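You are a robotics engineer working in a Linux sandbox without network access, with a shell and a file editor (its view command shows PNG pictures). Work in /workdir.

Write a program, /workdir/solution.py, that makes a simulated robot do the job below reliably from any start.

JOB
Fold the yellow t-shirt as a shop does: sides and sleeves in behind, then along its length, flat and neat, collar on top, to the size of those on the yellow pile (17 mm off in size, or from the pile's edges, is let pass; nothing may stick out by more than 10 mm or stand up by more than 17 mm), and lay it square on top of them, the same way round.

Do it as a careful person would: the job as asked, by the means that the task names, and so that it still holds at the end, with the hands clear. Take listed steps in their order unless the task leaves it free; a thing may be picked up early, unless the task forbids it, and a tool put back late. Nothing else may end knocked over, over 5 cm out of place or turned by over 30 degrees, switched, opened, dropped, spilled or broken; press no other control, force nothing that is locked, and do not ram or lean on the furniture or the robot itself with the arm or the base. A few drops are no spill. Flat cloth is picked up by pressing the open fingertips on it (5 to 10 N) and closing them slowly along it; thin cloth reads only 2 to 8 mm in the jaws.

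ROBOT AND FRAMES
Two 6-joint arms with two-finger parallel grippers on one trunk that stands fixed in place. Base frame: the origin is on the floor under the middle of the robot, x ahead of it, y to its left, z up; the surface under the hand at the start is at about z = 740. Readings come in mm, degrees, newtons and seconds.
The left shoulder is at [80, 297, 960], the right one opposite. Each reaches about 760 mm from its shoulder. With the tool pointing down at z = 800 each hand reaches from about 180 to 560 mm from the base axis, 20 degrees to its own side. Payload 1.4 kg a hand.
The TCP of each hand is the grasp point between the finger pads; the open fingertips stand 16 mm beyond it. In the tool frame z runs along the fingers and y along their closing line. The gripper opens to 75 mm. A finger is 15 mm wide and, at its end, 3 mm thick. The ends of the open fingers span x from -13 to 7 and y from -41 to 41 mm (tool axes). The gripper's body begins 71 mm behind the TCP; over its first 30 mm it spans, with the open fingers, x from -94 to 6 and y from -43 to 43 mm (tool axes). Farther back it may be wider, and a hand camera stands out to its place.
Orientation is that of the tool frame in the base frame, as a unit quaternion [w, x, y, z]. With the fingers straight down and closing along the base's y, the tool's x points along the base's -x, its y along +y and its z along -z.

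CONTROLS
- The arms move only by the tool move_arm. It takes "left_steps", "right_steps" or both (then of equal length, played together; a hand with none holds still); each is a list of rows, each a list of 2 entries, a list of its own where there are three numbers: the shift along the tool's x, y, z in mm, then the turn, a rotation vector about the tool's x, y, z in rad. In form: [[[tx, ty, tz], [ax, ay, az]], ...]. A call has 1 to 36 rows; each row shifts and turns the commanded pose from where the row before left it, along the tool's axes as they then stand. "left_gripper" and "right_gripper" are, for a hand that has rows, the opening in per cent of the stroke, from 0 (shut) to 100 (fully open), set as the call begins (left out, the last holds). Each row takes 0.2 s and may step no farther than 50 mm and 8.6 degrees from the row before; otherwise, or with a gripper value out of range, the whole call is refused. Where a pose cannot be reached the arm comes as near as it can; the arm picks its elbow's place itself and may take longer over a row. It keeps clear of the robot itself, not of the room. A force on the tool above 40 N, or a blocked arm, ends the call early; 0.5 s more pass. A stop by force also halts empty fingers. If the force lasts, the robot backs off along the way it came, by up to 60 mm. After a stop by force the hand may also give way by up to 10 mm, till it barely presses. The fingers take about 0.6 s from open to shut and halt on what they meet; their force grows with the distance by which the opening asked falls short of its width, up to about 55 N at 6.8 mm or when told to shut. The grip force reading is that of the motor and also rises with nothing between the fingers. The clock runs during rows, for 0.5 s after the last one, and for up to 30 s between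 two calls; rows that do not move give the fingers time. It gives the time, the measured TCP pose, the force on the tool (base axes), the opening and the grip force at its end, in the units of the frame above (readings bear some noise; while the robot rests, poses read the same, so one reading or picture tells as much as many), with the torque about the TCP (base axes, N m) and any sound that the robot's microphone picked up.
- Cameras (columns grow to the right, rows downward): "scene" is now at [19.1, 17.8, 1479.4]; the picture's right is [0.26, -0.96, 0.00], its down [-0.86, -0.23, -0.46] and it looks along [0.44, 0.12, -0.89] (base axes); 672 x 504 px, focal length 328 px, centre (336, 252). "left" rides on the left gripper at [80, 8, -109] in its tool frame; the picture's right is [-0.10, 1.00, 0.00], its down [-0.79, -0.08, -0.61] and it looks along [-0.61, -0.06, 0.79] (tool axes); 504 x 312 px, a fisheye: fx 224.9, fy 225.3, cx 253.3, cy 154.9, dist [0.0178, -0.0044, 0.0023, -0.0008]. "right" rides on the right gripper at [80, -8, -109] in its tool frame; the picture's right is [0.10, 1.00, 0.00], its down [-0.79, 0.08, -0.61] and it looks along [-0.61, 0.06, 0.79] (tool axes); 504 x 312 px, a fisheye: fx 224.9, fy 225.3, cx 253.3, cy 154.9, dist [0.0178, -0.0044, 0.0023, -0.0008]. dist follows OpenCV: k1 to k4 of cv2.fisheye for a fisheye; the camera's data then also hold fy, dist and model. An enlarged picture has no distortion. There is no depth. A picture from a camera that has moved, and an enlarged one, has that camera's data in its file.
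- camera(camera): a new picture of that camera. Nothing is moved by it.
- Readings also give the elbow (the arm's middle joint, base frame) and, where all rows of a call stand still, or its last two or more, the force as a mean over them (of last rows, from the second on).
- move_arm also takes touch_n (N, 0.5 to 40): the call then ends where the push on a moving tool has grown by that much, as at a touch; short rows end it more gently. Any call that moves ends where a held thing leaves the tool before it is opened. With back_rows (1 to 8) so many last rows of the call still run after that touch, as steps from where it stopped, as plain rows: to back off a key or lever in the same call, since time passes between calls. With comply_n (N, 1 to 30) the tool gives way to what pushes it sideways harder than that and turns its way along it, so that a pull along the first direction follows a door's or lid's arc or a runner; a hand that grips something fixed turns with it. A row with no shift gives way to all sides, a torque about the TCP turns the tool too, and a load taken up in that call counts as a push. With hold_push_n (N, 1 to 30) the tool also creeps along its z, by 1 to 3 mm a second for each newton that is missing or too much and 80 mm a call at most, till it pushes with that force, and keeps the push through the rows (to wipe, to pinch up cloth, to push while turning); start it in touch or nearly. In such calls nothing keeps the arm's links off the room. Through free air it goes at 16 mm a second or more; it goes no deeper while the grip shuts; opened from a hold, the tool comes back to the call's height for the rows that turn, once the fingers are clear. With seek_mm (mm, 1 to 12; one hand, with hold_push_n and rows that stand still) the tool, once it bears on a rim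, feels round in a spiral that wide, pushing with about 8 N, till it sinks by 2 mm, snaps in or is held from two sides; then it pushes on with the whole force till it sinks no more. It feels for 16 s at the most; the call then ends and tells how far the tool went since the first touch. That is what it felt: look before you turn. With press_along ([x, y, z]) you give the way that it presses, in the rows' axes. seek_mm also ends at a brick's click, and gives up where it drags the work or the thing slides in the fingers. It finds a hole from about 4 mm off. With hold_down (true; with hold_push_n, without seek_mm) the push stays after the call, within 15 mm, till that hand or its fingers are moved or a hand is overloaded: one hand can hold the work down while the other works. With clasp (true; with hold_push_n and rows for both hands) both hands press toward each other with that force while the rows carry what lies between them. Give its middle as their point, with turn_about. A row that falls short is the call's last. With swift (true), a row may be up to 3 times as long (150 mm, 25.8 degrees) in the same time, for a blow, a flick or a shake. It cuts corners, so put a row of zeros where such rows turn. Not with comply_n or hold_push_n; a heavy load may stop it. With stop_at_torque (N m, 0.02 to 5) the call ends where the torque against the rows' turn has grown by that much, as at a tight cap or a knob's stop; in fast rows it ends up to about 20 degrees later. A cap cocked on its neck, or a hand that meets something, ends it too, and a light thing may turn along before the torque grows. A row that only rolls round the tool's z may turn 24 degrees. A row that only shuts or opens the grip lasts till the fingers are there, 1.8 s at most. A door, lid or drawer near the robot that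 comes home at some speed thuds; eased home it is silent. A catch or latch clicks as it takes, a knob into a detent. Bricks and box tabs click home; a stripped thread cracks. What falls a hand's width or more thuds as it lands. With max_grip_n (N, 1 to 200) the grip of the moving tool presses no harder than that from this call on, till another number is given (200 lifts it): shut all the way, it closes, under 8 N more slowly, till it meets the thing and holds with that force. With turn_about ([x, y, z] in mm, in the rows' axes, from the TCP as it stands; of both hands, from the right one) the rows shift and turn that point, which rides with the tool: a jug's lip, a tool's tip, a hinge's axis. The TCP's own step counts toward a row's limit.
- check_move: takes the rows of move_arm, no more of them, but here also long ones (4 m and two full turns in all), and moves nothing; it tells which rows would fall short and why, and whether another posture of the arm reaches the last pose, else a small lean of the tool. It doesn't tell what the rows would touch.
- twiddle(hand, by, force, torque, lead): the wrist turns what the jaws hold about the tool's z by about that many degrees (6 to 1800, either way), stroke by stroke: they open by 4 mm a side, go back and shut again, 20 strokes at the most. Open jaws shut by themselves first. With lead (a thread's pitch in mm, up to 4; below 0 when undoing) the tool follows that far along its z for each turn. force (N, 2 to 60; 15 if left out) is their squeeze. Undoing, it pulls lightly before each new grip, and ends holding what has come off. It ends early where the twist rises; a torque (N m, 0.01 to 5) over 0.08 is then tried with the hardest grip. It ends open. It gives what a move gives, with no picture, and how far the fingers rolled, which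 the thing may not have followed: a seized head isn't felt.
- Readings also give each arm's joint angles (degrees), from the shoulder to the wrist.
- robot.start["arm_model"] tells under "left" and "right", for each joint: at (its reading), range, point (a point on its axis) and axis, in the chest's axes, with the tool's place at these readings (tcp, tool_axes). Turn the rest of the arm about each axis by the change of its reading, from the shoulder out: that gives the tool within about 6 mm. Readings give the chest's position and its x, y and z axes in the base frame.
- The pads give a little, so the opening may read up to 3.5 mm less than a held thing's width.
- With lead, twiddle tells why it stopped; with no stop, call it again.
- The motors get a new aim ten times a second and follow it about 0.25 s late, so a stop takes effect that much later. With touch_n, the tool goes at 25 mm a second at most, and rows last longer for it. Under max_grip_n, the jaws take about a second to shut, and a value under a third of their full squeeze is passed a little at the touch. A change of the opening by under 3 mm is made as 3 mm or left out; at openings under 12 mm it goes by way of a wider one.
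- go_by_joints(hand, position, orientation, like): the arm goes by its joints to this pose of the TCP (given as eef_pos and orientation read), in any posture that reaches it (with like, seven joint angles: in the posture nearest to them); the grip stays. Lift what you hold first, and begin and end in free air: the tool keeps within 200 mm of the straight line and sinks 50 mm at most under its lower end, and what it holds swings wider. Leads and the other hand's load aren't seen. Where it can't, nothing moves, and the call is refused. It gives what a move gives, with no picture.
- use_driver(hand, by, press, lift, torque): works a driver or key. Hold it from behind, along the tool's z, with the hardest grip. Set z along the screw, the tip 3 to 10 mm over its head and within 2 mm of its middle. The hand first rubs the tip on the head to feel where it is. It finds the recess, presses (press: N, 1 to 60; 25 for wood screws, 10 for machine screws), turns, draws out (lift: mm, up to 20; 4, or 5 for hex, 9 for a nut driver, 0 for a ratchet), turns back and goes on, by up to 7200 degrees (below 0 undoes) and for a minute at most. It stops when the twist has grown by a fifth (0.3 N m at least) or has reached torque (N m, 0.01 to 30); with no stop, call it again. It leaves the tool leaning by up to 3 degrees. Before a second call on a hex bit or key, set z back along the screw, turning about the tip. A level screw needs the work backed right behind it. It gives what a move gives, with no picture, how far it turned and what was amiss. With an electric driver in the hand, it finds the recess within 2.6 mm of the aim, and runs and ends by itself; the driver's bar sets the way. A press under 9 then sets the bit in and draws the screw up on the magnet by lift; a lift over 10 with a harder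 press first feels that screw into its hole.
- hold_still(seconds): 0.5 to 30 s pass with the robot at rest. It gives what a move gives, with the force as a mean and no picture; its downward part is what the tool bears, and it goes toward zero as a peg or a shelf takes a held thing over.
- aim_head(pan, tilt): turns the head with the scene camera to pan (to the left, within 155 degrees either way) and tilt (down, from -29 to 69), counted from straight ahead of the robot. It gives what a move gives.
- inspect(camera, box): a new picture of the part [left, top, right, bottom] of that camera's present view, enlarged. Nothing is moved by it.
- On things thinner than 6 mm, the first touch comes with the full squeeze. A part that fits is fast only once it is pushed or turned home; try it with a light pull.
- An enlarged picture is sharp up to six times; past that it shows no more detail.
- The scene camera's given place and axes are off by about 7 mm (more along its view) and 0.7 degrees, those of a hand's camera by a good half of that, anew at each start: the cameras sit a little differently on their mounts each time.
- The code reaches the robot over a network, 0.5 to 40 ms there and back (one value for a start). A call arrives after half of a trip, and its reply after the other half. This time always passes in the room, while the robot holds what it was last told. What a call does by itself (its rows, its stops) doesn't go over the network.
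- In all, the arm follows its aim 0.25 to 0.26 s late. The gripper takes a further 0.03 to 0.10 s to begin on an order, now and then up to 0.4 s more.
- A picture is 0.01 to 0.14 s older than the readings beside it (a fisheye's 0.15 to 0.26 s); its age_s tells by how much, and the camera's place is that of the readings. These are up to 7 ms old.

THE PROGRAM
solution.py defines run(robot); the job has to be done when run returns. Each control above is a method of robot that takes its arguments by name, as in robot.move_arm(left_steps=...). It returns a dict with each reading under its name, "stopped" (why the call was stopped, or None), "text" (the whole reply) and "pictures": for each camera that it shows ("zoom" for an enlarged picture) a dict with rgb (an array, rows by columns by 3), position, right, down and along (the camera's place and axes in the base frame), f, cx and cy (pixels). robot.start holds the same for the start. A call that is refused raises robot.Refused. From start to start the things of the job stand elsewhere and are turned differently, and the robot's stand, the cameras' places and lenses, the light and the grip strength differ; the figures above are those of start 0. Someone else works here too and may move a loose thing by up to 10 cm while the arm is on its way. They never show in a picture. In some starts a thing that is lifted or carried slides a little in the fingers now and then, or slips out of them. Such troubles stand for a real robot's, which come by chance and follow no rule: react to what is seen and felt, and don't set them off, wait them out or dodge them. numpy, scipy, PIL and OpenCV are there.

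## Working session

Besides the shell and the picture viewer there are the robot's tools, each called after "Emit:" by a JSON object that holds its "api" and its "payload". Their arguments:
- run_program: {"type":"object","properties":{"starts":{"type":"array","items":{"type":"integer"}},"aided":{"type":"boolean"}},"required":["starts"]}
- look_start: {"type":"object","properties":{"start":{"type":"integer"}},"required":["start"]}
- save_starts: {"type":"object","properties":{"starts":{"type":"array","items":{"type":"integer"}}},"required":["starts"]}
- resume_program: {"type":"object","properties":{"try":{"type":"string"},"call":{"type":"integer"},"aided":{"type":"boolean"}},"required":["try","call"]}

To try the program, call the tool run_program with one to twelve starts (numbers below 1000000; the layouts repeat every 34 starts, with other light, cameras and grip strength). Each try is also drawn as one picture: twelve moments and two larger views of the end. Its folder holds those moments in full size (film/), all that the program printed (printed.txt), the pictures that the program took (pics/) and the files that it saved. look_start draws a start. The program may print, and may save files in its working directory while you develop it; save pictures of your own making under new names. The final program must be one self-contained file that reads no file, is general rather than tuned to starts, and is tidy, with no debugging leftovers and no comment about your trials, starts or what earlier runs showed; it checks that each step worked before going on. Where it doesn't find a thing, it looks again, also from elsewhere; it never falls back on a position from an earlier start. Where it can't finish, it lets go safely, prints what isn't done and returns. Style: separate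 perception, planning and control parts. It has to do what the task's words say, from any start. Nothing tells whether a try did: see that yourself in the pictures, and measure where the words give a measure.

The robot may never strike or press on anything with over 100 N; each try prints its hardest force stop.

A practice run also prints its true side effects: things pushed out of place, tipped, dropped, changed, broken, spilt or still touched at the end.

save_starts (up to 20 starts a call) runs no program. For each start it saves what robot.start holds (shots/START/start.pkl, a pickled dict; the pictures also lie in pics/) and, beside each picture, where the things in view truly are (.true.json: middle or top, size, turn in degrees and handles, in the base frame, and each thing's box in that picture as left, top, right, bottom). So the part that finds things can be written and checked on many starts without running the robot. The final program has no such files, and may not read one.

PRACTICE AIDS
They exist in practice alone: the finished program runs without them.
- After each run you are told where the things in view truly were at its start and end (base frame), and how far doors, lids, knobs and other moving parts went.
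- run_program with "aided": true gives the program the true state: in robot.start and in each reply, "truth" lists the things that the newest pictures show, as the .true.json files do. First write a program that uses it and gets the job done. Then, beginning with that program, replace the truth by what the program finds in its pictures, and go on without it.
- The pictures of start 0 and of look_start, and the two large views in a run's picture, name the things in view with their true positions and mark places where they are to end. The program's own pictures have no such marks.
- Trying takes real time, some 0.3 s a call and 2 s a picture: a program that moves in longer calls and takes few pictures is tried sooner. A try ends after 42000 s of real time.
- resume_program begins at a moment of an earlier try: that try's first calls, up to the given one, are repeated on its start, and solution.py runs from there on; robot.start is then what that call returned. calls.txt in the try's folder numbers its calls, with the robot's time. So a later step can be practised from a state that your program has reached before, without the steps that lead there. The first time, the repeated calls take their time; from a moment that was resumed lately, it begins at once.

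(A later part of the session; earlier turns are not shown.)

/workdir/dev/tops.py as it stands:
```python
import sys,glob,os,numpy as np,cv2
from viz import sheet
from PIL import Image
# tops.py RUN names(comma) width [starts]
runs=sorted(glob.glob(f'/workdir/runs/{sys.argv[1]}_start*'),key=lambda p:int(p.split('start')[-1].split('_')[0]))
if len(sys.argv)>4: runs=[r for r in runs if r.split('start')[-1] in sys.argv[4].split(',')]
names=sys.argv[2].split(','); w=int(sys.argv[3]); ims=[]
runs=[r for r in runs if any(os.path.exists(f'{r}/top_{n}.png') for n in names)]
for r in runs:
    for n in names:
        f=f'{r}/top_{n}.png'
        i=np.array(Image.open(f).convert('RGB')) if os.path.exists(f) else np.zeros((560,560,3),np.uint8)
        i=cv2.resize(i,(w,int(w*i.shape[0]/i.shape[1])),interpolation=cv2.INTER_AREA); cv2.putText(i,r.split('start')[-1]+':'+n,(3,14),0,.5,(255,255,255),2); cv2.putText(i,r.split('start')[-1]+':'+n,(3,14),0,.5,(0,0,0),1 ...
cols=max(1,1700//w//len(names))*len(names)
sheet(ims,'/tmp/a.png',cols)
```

Emit:
{"api": "run_program", "payload": {"starts": [0,43,91,120,157,196,209,251,302,308,351,390], "aided": true}}

```text
start 0: the program ran to its end; ended at 218 s after 106 calls; force stops 1, the hardest at 40 N; side effects: none; picture: runs/018_start0/film.png
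truly, at the start (base frame, mm): yellow t-shirt middle [487.0, 161.0, 742.0], its own corners (two of the hem, then the upper outer ends) [[270.0, 345.0, 742.0], [243.0, 13.0, 742.0], [581.0, -100.0, 743.0], [621.0, 403.0, 743.0]], the middle of its top edge [689.0, 145.0, 742.0], 100% lying open; folded yellow t-shirt middle [367.0, -370.0, 771.0], turned -70.0 degrees; folded yellow t-shirt middle [375.0, -361.0, 750.0], turned -72.0 degrees
truly, at the end (base frame, mm): yellow t-shirt middle [313.0, -308.0, 779.0], its own corners (two of the hem, then the upper outer ends) [[445.0, -297.0, 798.0], [455.0, -315.0, 791.0], [297.0, -265.0, 748.0], [191.0, -212.0, 750.0]], the middle of its top edge [295.0, -249.0, 742.0], 29% lying open; folded yellow t-shirt middle [389.0, -358.0, 771.0], turned -53.0 degrees; folded yellow t-shirt middle [391.0, -351.0, 750.0], turned -56.0 degrees

start 43: the program ran to its end; ended at 188 s after 91 calls; force stops 0; side effects: none; picture: runs/018_start43/film.png
truly, at the start (base frame, mm): yellow t-shirt middle [481.0, 67.0, 742.0], its own corners (two of the hem, then the upper outer ends) [[208.0, 150.0, 742.0], [315.0, -165.0, 742.0], [671.0, -135.0, 743.0], [508.0, 343.0, 743.0]], the middle of its top edge [673.0, 133.0, 742.0], 100% lying open; folded yellow t-shirt middle [368.0, -305.0, 771.0], turned -78.0 degrees; folded yellow t-shirt middle [379.0, -293.0, 750.0], turned -81.0 degrees
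truly, at the end (base frame, mm): yellow t-shirt middle [346.0, -287.0, 803.0], its own corners (two of the hem, then the upper outer ends) [[414.0, -275.0, 783.0], [324.0, -258.0, 783.0], [409.0, -239.0, 808.0], [325.0, -318.0, 800.0]], the middle of its top edge [457.0, -264.0, 783.0], 23% lying open; folded yellow t-shirt middle [369.0, -304.0, 771.0], turned -78.0 degrees; folded yellow t-shirt middle [379.0, -292.0, 750.0], turned -80.0 degrees

start 91: the program ran to its end; ended at 235 s after 113 calls; force stops 5, the hardest at 49 N; side effects: none; picture: runs/018_start91/film.png
truly, at the start (base frame, mm): yellow t-shirt middle [449.0, 27.0, 742.0], its own corners (two of the hem, then the upper outer ends) [[205.0, 174.0, 742.0], [231.0, -158.0, 742.0], [583.0, -216.0, 743.0], [543.0, 287.0, 743.0]], the middle of its top edge [651.0, 43.0, 742.0], 100% lying open; folded yellow t-shirt middle [363.0, -329.0, 771.0], turned -88.0 degrees; folded yellow t-shirt middle [373.0, -324.0, 750.0], turned -91.0 degrees
truly, at the end (base frame, mm): yellow t-shirt middle [324.0, -275.0, 792.0], its own corners (two of the hem, then the upper outer ends) [[485.0, -270.0, 772.0], [310.0, -208.0, 763.0], [303.0, -352.0, 790.0], [171.0, -249.0, 737.0]], the middle of its top edge [355.0, -401.0, 783.0], 37% lying open; folded yellow t-shirt middle [356.0, -311.0, 771.0], turned -93.0 degrees; folded yellow t-shirt middle [370.0, -277.0, 750.0], turned -76.0 degrees

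start 120: the program ran to its end; ended at 191 s after 95 calls; force stops 2, the hardest at 40 N; side effects: none; picture: runs/018_start120/film.png
truly, at the start (base frame, mm): yellow t-shirt middle [503.0, 82.0, 742.0], its own corners (two of the hem, then the upper outer ends) [[324.0, 305.0, 742.0], [235.0, -16.0, 742.0], [546.0, -191.0, 743.0], [681.0, 295.0, 743.0]], the middle of its top edge [698.0, 28.0, 742.0], 100% lying open; folded yellow t-shirt middle [396.0, -285.0, 771.0], turned -86.0 degrees; folded yellow t-shirt middle [408.0, -278.0, 750.0], turned -88.0 degrees
truly, at the end (base frame, mm): yellow t-shirt middle [466.0, 66.0, 757.0], its own corners (two of the hem, then the upper outer ends) [[523.0, 145.0, 751.0], [516.0, 84.0, 745.0], [512.0, 65.0, 775.0], [328.0, 10.0, 741.0]], the middle of its top edge [560.0, 41.0, 775.0], 28% lying open

start 157: the program ran to its end; ended at 251 s after 118 calls; force stops 0; side effects: none; picture: runs/018_start157/film.png
truly, at the start (base frame, mm): yellow t-shirt middle [478.0, -16.0, 742.0], its own corners (two of the hem, then the upper outer ends) [[252.0, 158.0, 742.0], [241.0, -175.0, 742.0], [585.0, -272.0, 743.0], [601.0, 232.0, 743.0]], the middle of its top edge [681.0, -23.0, 742.0], 100% lying open; folded yellow t-shirt middle [310.0, -425.0, 771.0], turned -110.0 degrees; folded yellow t-shirt middle [319.0, -422.0, 750.0], turned -113.0 degrees
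truly, at the end (base frame, mm): yellow t-shirt middle [313.0, -426.0, 798.0], its own corners (two of the hem, then the upper outer ends) [[402.0, -415.0, 788.0], [374.0, -449.0, 796.0], [365.0, -384.0, 792.0], [282.0, -316.0, 783.0]], the middle of its top edge [415.0, -448.0, 783.0], 25% lying open; folded yellow t-shirt middle [321.0, -418.0, 771.0], turned -112.0 degrees; folded yellow t-shirt middle [327.0, -415.0, 750.0], turned -113.0 degrees

start 196: the program ran to its end; ended at 180 s after 87 calls; force stops 1, the hardest at 40 N; side effects: none; picture: runs/018_start196/film.png
truly, at the start (base frame, mm): yellow t-shirt middle [425.0, 43.0, 742.0], its own corners (two of the hem, then the upper outer ends) [[193.0, 208.0, 742.0], [194.0, -125.0, 742.0], [541.0, -209.0, 743.0], [539.0, 296.0, 743.0]], the middle of its top edge [628.0, 44.0, 742.0], 100% lying open; folded yellow t-shirt middle [308.0, -332.0, 771.0], turned -76.0 degrees; folded yellow t-shirt middle [318.0, -320.0, 750.0], turned -79.0 degrees
truly, at the end (base frame, mm): yellow t-shirt middle [286.0, -344.0, 799.0], its own corners (two of the hem, then the upper outer ends) [[389.0, -277.0, 784.0], [390.0, -330.0, 783.0], [281.0, -317.0, 826.0], [145.0, -340.0, 741.0]], the middle of its top edge [338.0, -409.0, 816.0], 26% lying open; folded yellow t-shirt middle [308.0, -329.0, 771.0], turned -76.0 degrees; folded yellow t-shirt middle [318.0, -317.0, 750.0], turned -78.0 degrees

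start 209: the program ran to its end; ended at 208 s after 100 calls; force stops 0; side effects: none; picture: runs/018_start209/film.png
truly, at the start (base frame, mm): yellow t-shirt middle [453.0, -51.0, 742.0], its own corners (two of the hem, then the upper outer ends) [[182.0, 38.0, 742.0], [282.0, -280.0, 742.0], [637.0, -257.0, 742.0], [486.0, 224.0, 743.0]], the middle of its top edge [646.0, 10.0, 742.0], 100% lying open; folded yellow t-shirt middle [370.0, -526.0, 771.0], turned -108.0 degrees; folded yellow t-shirt middle [379.0, -524.0, 750.0], turned -110.0 degrees
truly, at the end (base frame, mm): yellow t-shirt middle [376.0, -541.0, 800.0], its own corners (two of the hem, then the upper outer ends) [[378.0, -621.0, 761.0], [450.0, -594.0, 783.0], [383.0, -549.0, 782.0], [377.0, -447.0, 783.0]], the middle of its top edge [483.0, -551.0, 783.0], 26% lying open; folded yellow t-shirt middle [393.0, -523.0, 771.0], turned -105.0 degrees; folded yellow t-shirt middle [405.0, -522.0, 750.0], turned -105.0 degrees

start 251: the program ran to its end; ended at 244 s after 107 calls; force stops 1, the hardest at 41 N; side effects: none; picture: runs/018_start251/film.png
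truly, at the start (base frame, mm): yellow t-shirt middle [472.0, 158.0, 742.0], its own corners (two of the hem, then the upper outer ends) [[190.0, 202.0, 742.0], [340.0, -95.0, 742.0], [688.0, -15.0, 743.0], [459.0, 435.0, 743.0]], the middle of its top edge [652.0, 250.0, 742.0], 100% lying open; folded yellow t-shirt middle [319.0, -362.0, 771.0], turned -92.0 degrees; folded yellow t-shirt middle [329.0, -361.0, 750.0], turned -95.0 degrees
truly, at the end (base frame, mm): yellow t-shirt middle [325.0, -361.0, 780.0], its own corners (two of the hem, then the upper outer ends) [[550.0, -342.0, 746.0], [501.0, -388.0, 746.0], [190.0, -339.0, 762.0], [235.0, -359.0, 822.0]], the middle of its top edge [169.0, -335.0, 743.0], 41% lying open; folded yellow t-shirt middle [321.0, -354.0, 771.0], turned -94.0 degrees; folded yellow t-shirt middle [332.0, -355.0, 750.0], turned -96.0 degrees

start 302: the program ran to its end; ended at 249 s after 117 calls; force stops 0; side effects: none; picture: runs/018_start302/film.png
truly, at the start (base frame, mm): yellow t-shirt middle [510.0, 132.0, 742.0], its own corners (two of the hem, then the upper outer ends) [[265.0, 277.0, 742.0], [294.0, -54.0, 742.0], [646.0, -110.0, 743.0], [602.0, 393.0, 743.0]], the middle of its top edge [712.0, 149.0, 742.0], 100% lying open; folded yellow t-shirt middle [484.0, -344.0, 771.0], turned -110.0 degrees; folded yellow t-shirt middle [493.0, -341.0, 750.0], turned -113.0 degrees
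truly, at the end (base frame, mm): yellow t-shirt middle [462.0, -361.0, 801.0], its own corners (two of the hem, then the upper outer ends) [[514.0, -364.0, 783.0], [525.0, -405.0, 783.0], [444.0, -354.0, 786.0], [492.0, -294.0, 783.0]], the middle of its top edge [581.0, -362.0, 785.0], 25% lying open

start 308: the program ran to its end; ended at 221 s after 102 calls; force stops 0; side effects: none; picture: runs/018_start308/film.png
truly, at the start (base frame, mm): yellow t-shirt middle [530.0, 107.0, 742.0], its own corners (two of the hem, then the upper outer ends) [[266.0, 215.0, 742.0], [343.0, -109.0, 742.0], [700.0, -112.0, 743.0], [583.0, 379.0, 743.0]], the middle of its top edge [727.0, 153.0, 742.0], 100% lying open; folded yellow t-shirt middle [404.0, -302.0, 771.0], turned -103.0 degrees; folded yellow t-shirt middle [414.0, -303.0, 750.0], turned -106.0 degrees
truly, at the end (base frame, mm): yellow t-shirt middle [415.0, -317.0, 793.0], its own corners (two of the hem, then the upper outer ends) [[545.0, -275.0, 772.0], [532.0, -307.0, 791.0], [422.0, -326.0, 831.0], [247.0, -321.0, 748.0]], the middle of its top edge [462.0, -372.0, 817.0], 32% lying open

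start 351: the program ran to its end; ended at 209 s after 99 calls; force stops 1, the hardest at 40 N; side effects: none; picture: runs/018_start351/film.png
truly, at the start (base frame, mm): yellow t-shirt middle [481.0, 33.0, 742.0], its own corners (two of the hem, then the upper outer ends) [[203.0, 99.0, 742.0], [330.0, -209.0, 742.0], [683.0, -156.0, 743.0], [490.0, 310.0, 743.0]], the middle of its top edge [668.0, 111.0, 742.0], 100% lying open; folded yellow t-shirt middle [409.0, -442.0, 771.0], turned -107.0 degrees; folded yellow t-shirt middle [418.0, -441.0, 750.0], turned -109.0 degrees
truly, at the end (base frame, mm): yellow t-shirt middle [402.0, -436.0, 790.0], its own corners (two of the hem, then the upper outer ends) [[553.0, -456.0, 761.0], [528.0, -458.0, 790.0], [497.0, -392.0, 810.0], [298.0, -337.0, 745.0]], the middle of its top edge [357.0, -524.0, 766.0], 32% lying open; folded yellow t-shirt middle [403.0, -430.0, 771.0], turned -116.0 degrees; folded yellow t-shirt middle [418.0, -429.0, 750.0], turned -112.0 degrees

start 390: the program ran to its end; ended at 231 s after 111 calls; force stops 0; side effects: none; picture: runs/018_start390/film.png
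truly, at the start (base frame, mm): yellow t-shirt middle [495.0, -30.0, 742.0], its own corners (two of the hem, then the upper outer ends) [[218.0, 41.0, 742.0], [340.0, -269.0, 742.0], [694.0, -223.0, 743.0], [509.0, 247.0, 743.0]], the middle of its top edge [684.0, 44.0, 742.0], 100% lying open; folded yellow t-shirt middle [478.0, -476.0, 771.0], turned -76.0 degrees; folded yellow t-shirt middle [488.0, -463.0, 750.0], turned -78.0 degrees
truly, at the end (base frame, mm): yellow t-shirt middle [485.0, -489.0, 799.0], its own corners (two of the hem, then the upper outer ends) [[589.0, -498.0, 783.0], [578.0, -519.0, 786.0], [496.0, -511.0, 786.0], [472.0, -419.0, 790.0]], the middle of its top edge [585.0, -440.0, 783.0], 25% lying open
```

```bash
cd /workdir/dev; python tops.py 018 3,4,5,6 140; for s in 0 43 91 120 157 196 209 251 302 308 351 390; do echo == $s $(grep VARIANT ../runs/018_start$s/log.txt); grep -E "MISSED|STOP|SHORT|BLOCKED|hem at" ../runs/018_start$s/log.txt | cut -c1-150; done
```

```text
== 0 VARIANT high2 32 high3 48 land 20 pitch 0 below 48 scoop 18
  MISSED ['left']
  STOP stopped in row 1 (left hand): the force on the tool passed its limit at 40 N (the readings are from after the stop); the commanded pose is now 
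  hem at -20.0 sides [np.float64(118.0), np.float64(-12.0)]
== 43 VARIANT high2 50 high3 72 land 20 pitch 0 below 48 scoop 18
  MISSED ['left']
  STOP stopped in row 4 (left hand): the held thing left the tool; the commanded pose is now the measured one
  hem at 17.0 sides [np.float64(92.0), np.float64(-17.0)]
== 91 VARIANT high2 70 high3 48 land 45 pitch 0 below 48 scoop 8
  MISSED ['left']
  STOP stopped in row 3 (left hand): the held thing left the tool; the commanded pose is now the measured one
  STOP stopped in row 4 (left hand): the force on the tool passed its limit at 41 N (the readings are from after the stop); the commanded pose is now 
  STOP stopped in row 2 (left hand): the force on the tool passed its limit at 49 N (the readings are from after the stop); the commanded pose is now 
  MISSED ['left']
  STOP stopped in row 5 (left hand): the force on the tool passed its limit at 43 N (the readings are from after the stop); the commanded pose is now 
  STOP stopped in row 2 (left hand): the force on the tool passed its limit at 46 N (the readings are from after the stop); the commanded pose is now 
  STOP stopped in row 2 (left hand): the force on the tool passed its limit at 42 N (the readings are from after the stop); the commanded pose is now 
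  MISSED ['left']
  hem at -33.0 sides [np.float64(106.0), np.float64(-69.0)]
== 120 VARIANT high2 32 high3 72 land 45 pitch 0 below 62 scoop 8
  MISSED ['left']
  STOP stopped in row 4 (left hand): the force on the tool passed its limit at 40 N (the readings are from after the stop); the commanded pose is now 
  MISSED ['left']
  STOP stopped in row 1 (left hand): the force on the tool passed its limit at 40 N (the readings are from after the stop); the commanded pose is now 
  hem at -21.0 sides [np.float64(103.0), np.float64(-35.0)]
== 157 VARIANT high2 50 high3 48 land 70 pitch 0 below 62 scoop 18
  hem at -4.0 sides [np.float64(86.0), np.float64(-23.0)]
== 196 VARIANT high2 70 high3 72 land 70 pitch 0 below 62 scoop 18
  STOP stopped in row 1 (left hand): the force on the tool passed its limit at 40 N (the readings are from after the stop); the commanded pose is now 
  hem at -18.0 sides [np.float64(111.0), np.float64(-31.0)]
== 209 VARIANT high2 32 high3 48 land 20 pitch 25 below 48 scoop 8
  hem at -13.0 sides [np.float64(99.0), np.float64(-9.0)]
== 251 VARIANT high2 50 high3 72 land 20 pitch 25 below 48 scoop 8
  STOP stopped in row 5 (left hand): the force on the tool passed its limit at 41 N (the readings are from after the stop); the commanded pose is now 
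  MISSED ['right']
  hem at -60.0 sides [np.float64(85.0), np.float64(-64.0)]
  STOP stopped in row 3 (right hand): the held thing left the tool; the commanded pose is now the measured one
  SHORT ['right'] row 13 (row 13: joint 4 at its end (1 is at the shoulder); short by 4.0 mm and 5.0 degrees)
  STOP stopped in row 2 (left hand): the force on the tool changed by as much as was asked; the commanded pose now lies on the row's line, as far alon
== 302 VARIANT high2 70 high3 48 land 45 pitch 25 below 48 scoop 18
  hem at -15.0 sides [np.float64(96.0), np.float64(-34.0)]
  STOP stopped in row 9 (right hand): the arm was blocked; the commanded pose is now the measured one
== 308 VARIANT high2 32 high3 72 land 45 pitch 25 below 62 scoop 18
  STOP stopped in row 14 (left hand): the held thing left the tool; the commanded pose is now the measured one
  hem at -58.0 sides [np.float64(101.0), np.float64(-72.0)]
== 351 VARIANT high2 50 high3 48 land 70 pitch 25 below 62 scoop 8
  STOP stopped in row 1 (left hand): the force on the tool passed its limit at 40 N (the readings are from after the stop); the commanded pose is now 
  hem at -33.0 sides [np.float64(121.0), np.float64(-45.0)]
== 390 VARIANT high2 70 high3 72 land 70 pitch 25 below 62 scoop 8
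  hem at -1.5 sides [np.float64(106.0), np.float64(-25.0)]
```

View /tmp/a.png

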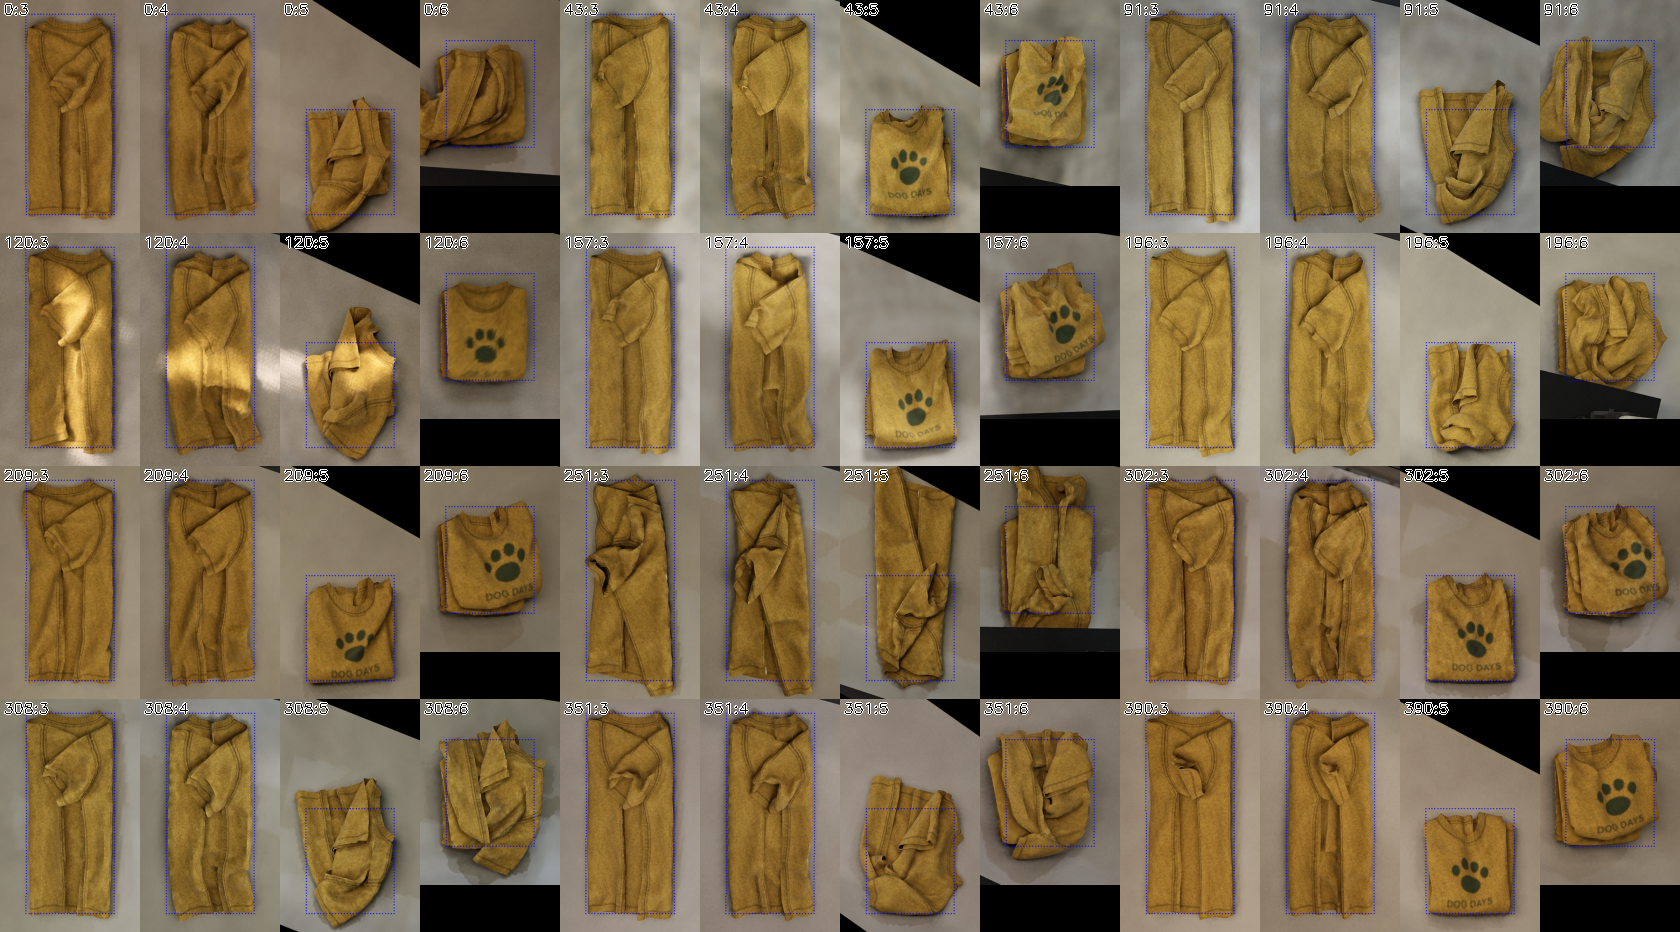

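```bash
cd /workdir; for s in 0 196 209 308; do echo == $s; sed -n '/^4:/,/^5:/p' runs/018_start$s/log.txt | grep -v TRUTH | grep -v SLAB | cut -c1-190; done; cd dev; python tops.py 018 4,5,6 280 43,157,209,302,390
```

```text
== 0
4: at [666.7 144.6] -162.5 shift [ -2.  -21.8] 5.5 left [75. 82. 86. 87. 88. 86. 85. 85. 83. 79.] right [-93. -90. -81. -86. -87. -86. -84. -84. -86. -80.] end 415 [366. 400. 414. 408. 406. 
  left sees: change [ 8.5 -1.7  3.5] [ 0.5 -1.   1.1] share 0.88 n 582 surprise 14
  right sees: change [ 3.8 -3.7 -1.9] [-1.  -0.2 -0.8] share 0.65 n 270 surprise 8
  deeper ['right']
  hard goal miss 33 gap 30 r [313. -36. 725.] q [ 40.  37. 114.  20.  69. -62.]
[press] t=123.9 real=2074 gap=31
    l tip=[277.4  88.2 741.3] e=[ 2.7 -2.8 10.6] h/l/t=-74/27/1 F=[-6.4  8.4 23.5] o=43.7
    r tip=[322.7 -27.9 737.2] e=[10.2  7.6 12.6] h/l/t=104/25/0 F=[-3.5 -3.   7.9] o=44.1
  landed {'left': (array([ 13.2, -13.2,  -0.9]), 0.0), 'right': (array([15.6,  8.8, -4.6]), 3.4)}
  MISSED ['left']
[press] t=130.0 real=2304 gap=38
    l tip=[266.1  97.1 740.7] e=[-8.6  6.2 12. ] h/l/t=-74/23/-1 F=[-8.1  9.  30.5] o=54.5
  STOP stopped in row 1 (left hand): the force on the tool passed its limit at 40 N (the readings are from after the stop); the commanded pose is now the measured one
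  landed {'left': (array([-9.2,  5.3,  0.2]), 43.5)}
  corners {'left': (400.0, -67.0), 'right': (402.0, 65.0)} got {'left': array([397.2, -74.8]), 'right': array([372.8,  61.1])}
[towed] t=134.1 real=2425 gap=49
    l tip=[213.1  76.9 924.4] e=[-1.6  0.7 -0.6] h/l/t=-73/25/-0 F=[ 0.9  0.2 -1.8] o=46.9
    r tip=[259.8 -60.5 936.2] e=[ 4.8 -2.6 11.2] h/l/t=106/27/-3 F=[2.1 1.4 0.1] o=3.4
  hem at -20.0 sides [np.float64(118.0), np.float64(-12.0)]
[laid] t=138.2 real=2553 gap=68
    l tip=[483.  162.6 782.7] e=[-0.2  1.5 -5.3] h/l/t=-73/24/0 F=[-3.6  0.5  1. ] o=46.9
    r tip=[534.3  33.5 819.8] e=[10.8  6.5 31.8] h/l/t=102/38/-7 F=[-4.4 -1.9 -0.4] o=3.4
5: at [324.9 -11.4] 22.6 shift [-24.4 -45.7] 5.0 left [88. 79. 78. 82. 85. 85. 85. 85. 85.] right [-14. -30. -81. -83. -84. -85. -85. -85. -85.] end 247 [182. 220. 228. 239. 246. 233. 211. 2
== 196
4: at [660.9 138.8] -163.5 shift [  4.9 -17.3] 4.5 left [77. 85. 88. 89. 88. 86. 83. 80. 79. 76.] right [-94. -84. -79. -88. -88. -86. -85. -81. -80. -72.] end 421 [264. 402. 414. 407. 406. 
  left sees: change [ 7.7 -1.6  0.6] [1.6 0.5 1.2] share 0.86 n 527 surprise 21
  right sees: change [ 1.5 -4.5 -2.4] [-0.9  0.3 -0.9] share 0.73 n 239 surprise 6
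  hard goal miss 60 gap 38 l [257.  80. 770.] q [ 41.   9. 149.  -0.  69. -37.] r [297. -34. 770.] q [ 37.  24. 125.  16.  57. -65.]
  hard goal miss 87 gap 35 l [257.  80. 736.] q [ 45.  17. 149.  -9.  76. -34.] r [297. -34. 735.] q [ 41.  30. 125.  10.  67. -53.]
  deeper ['right']
  hard goal miss 25 gap 34 r [297. -34. 725.] q [ 43.  33. 122.  13.  71. -50.]
[press] t=122.3 real=2116 gap=27
    l tip=[254.3  82.5 741. ] e=[-2.5  2.1 10.1] h/l/t=-84/25/1 F=[-4.7 12.4 31.4] o=43.8
    r tip=[302.5 -23.3 737.3] e=[ 5.5 10.6 12.6] h/l/t=96/25/1 F=[-3.1 -3.2  9.4] o=43.6
  STOP stopped in row 1 (left hand): the force on the tool passed its limit at 40 N (the readings are from after the stop); the commanded pose is now the measured one
  landed {'left': (array([-5.2,  0. ,  0.3]), 32.5), 'right': (array([13. , 13.4, -4. ]), 15.6)}
  corners {'left': (414.0, -59.0), 'right': (408.0, 62.0)} got {'left': array([409. , -60.5]), 'right': array([381.7,  52.8])}
[towed] t=126.8 real=2270 gap=39
    l tip=[210.9  70.3 924.3] e=[-0.1 -0.7 -0.7] h/l/t=-73/29/1 F=[ 0.4  0.  -2.3] o=32.4
    r tip=[250.1 -53.7 924.4] e=[-3.3 -2.7 -0.6] h/l/t=106/29/2 F=[2.5 1.7 0.2] o=2.9
  hem at -18.0 sides [np.float64(111.0), np.float64(-31.0)]
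[laid] t=131.1 real=2418 gap=39
    l tip=[482.6 151.  808.6] e=[-0.5 -0.8 -3.4] h/l/t=-74/26/0 F=[-3.4  1.1  0.2] o=32.4
    r tip=[523.   25.7 808.4] e=[-2.4 -4.1 -3.6] h/l/t=103/36/-2 F=[-3.5 -1.7  0. ] o=2.9
5: at [334.2  -5.1] 21.7 shift [-13.  -45.1] 5.2 left [74. 81. 86. 89. 89. 86. 83. 82. 86.] right [-74. -83. -93. -84. -84. -86. -86. -86. -82.] end 225 [158. 206. 210. 220. 221. 216. 206. 2
== 209
4: at [662.3 143.8] -161.2 shift [  2.5 -21.9] 6.8 left [80. 86. 87. 87. 86. 87. 87. 89. 90. 84.] right [-89. -86. -78. -85. -89. -89. -87. -89. -89. -88.] end 429 [400. 412. 421. 424. 416. 
  left sees: change [ 1.7  1.  -1.9] [1.8 1.6 1.5] share 0.79 n 494 surprise 24
  right sees: change [-6.2 -3.7 -5.4] [-1.5  0.6  0.1] share 0.61 n 222 surprise 9
  hard goal miss 30 gap 38 l [259.  83. 770.] q [ 46.   8. 149.  -2.  77. -23.] r [303. -54. 770.] q [ 36.  23. 127.  20.  59. -70.]
  hard goal miss 120 gap 35 l [259.  83. 731.] q [ 48.  18. 149. -11.  79. -31.] r [303. -54. 729.] q [ 40.  30. 126.  11.  68. -54.]
[press] t=119.0 real=2009 gap=30
    l tip=[264.5  75.1 743.1] e=[ 5.  -7.8 12.3] h/l/t=-80/27/3 F=[-4.1  8.2 23.7] o=43.9
    r tip=[310.9 -43.4 743.6] e=[ 7.9 11.  14.4] h/l/t=98/27/1 F=[-3.3 -2.9  9.8] o=43.2
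  landed {'left': (array([ 19.1, -13.3,   2.1]), 1.8), 'right': (array([21.3, 16.7,  1.4]), 4.1)}
  corners {'left': (411.0, -72.0), 'right': (414.0, 72.0)} got {'left': array([387.2, -53.2]), 'right': array([378.5,  63.1])}
[towed] t=124.2 real=2176 gap=43
    l tip=[214.8  72.  925.7] e=[-0.3 -0.1  0.7] h/l/t=-71/29/0 F=[ 1.2 -0.4 -2.1] o=1.8
    r tip=[262.3 -76.4 925.6] e=[ 1.1 -3.6  0.6] h/l/t=107/28/1 F=[2.8 1.8 0.5] o=3.9
  hem at -13.0 sides [np.float64(99.0), np.float64(-9.0)]
[laid] t=128.6 real=2334 gap=41
    l tip=[470.6 159.5 783.9] e=[ 0.3  0.7 -4.1] h/l/t=-72/28/-0 F=[-3.8  0.1  0.9] o=1.8
    r tip=[520.   12.6 784. ] e=[ 3.7 -1.3 -4. ] h/l/t=107/30/-0 F=[-5.1 -3.1  0. ] o=3.9
5: at [336.2  23.4] 19.5 shift [ 6.  -9.1] 0.7 left [91. 92. 91. 92. 93. 94. 91. 91. 94.] right [-91. -91. -91. -92. -94. -95. -94. -92. -89.] end 218 [214. 210. 208. 217. 208. 196. 200. 199
== 308
4: at [662.7 129.7] -165.7 shift [ 5. -8.] 2.3 left [74. 83. 87. 89. 89. 89. 86. 86. 86. 82.] right [-95. -88. -79. -85. -88. -88. -88. -86. -86. -81.] end 424 [365. 408. 417. 418. 412. 412.
  left sees: change [ 1.5  6.2 -2.7] [1.3 1.2 1.7] share 0.71 n 436 surprise 17
  right sees: change [-4.1 -8.6 -7.3] [-1.7  0.8 -0.6] share 0.61 n 190 surprise 12
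  hard goal miss 37 gap 38 l [260.  96. 770.] q [ 34.  10. 148.   1.  64. -44.] r [297. -33. 770.] q [ 40.  23. 128.  14.  60. -60.]
  hard goal miss 100 gap 35 l [260.  96. 742.] q [ 38.  16. 149.  -6.  72. -36.] r [297. -33. 742.] q [ 41.  27. 129.   7.  64. -53.]
  deeper ['right']
  hard goal miss 80 gap 30 r [297. -33. 725.] q [ 44.  32. 125.   8.  72. -39.]
[press] t=129.1 real=2273 gap=18
    l tip=[263.2  88.  742.8] e=[ 3.7 -7.8 11.7] h/l/t=-88/27/3 F=[-3.8  6.4 22.7] o=44.2
    r tip=[307.2 -18.2 737. ] e=[10.5 14.9 12.5] h/l/t=87/26/2 F=[-2.4 -3.8 10.4] o=43.8
  landed {'left': (array([ 16. , -12.4,   1.3]), 1.8), 'right': (array([16. , 15. , -5.3]), 4.4)}
  corners {'left': (409.0, -67.0), 'right': (405.0, 67.0)} got {'left': array([386.6, -51. ]), 'right': array([375.8,  56.5])}
  hard goal miss 94 gap 37 l [259.  96. 744.] q [ 38.  15. 149.  -4.  70. -47.] r [296. -34. 740.] q [ 42.  28. 128.   8.  65. -49.]
  STOP stopped in row 14 (left hand): the held thing left the tool; the commanded pose is now the measured one
[towed] t=135.5 real=2613 gap=42
    l tip=[229.6  95.6 906.1] e=[0. 0. 0.] h/l/t=-74/30/-0 F=[ 1.2  0.2 -1.7] o=0.0
    r tip=[270.4 -44.8 904.9] e=[0. 0. 0.] h/l/t=103/29/1 F=[ 1.9  0.4 -0.1] o=4.2
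  hem at -58.0 sides [np.float64(101.0), np.float64(-72.0)]
[laid] t=139.8 real=2796 gap=39
    l tip=[514.2 152.1 807.6] e=[-0.4  1.9 -4.4] h/l/t=-76/25/-0 F=[-3.9  0.5 -0.6] o=0.0
    r tip=[549.4  13.6 807.9] e=[-4.3  0.  -4.1] h/l/t=100/37/-3 F=[-5.4 -2.7 -0.1] o=4.2
5: at [306.   11.6] 11.7 shift [-68.8 -11.6] -2.6 left [ 60.  69.  75.  76.  83.  90.  96.  99. 103.] right [-27. -46. -58. -68. -79. -87. -89. -88. -92.] end 288 [173. 206. 286. 288. 279. 2
```

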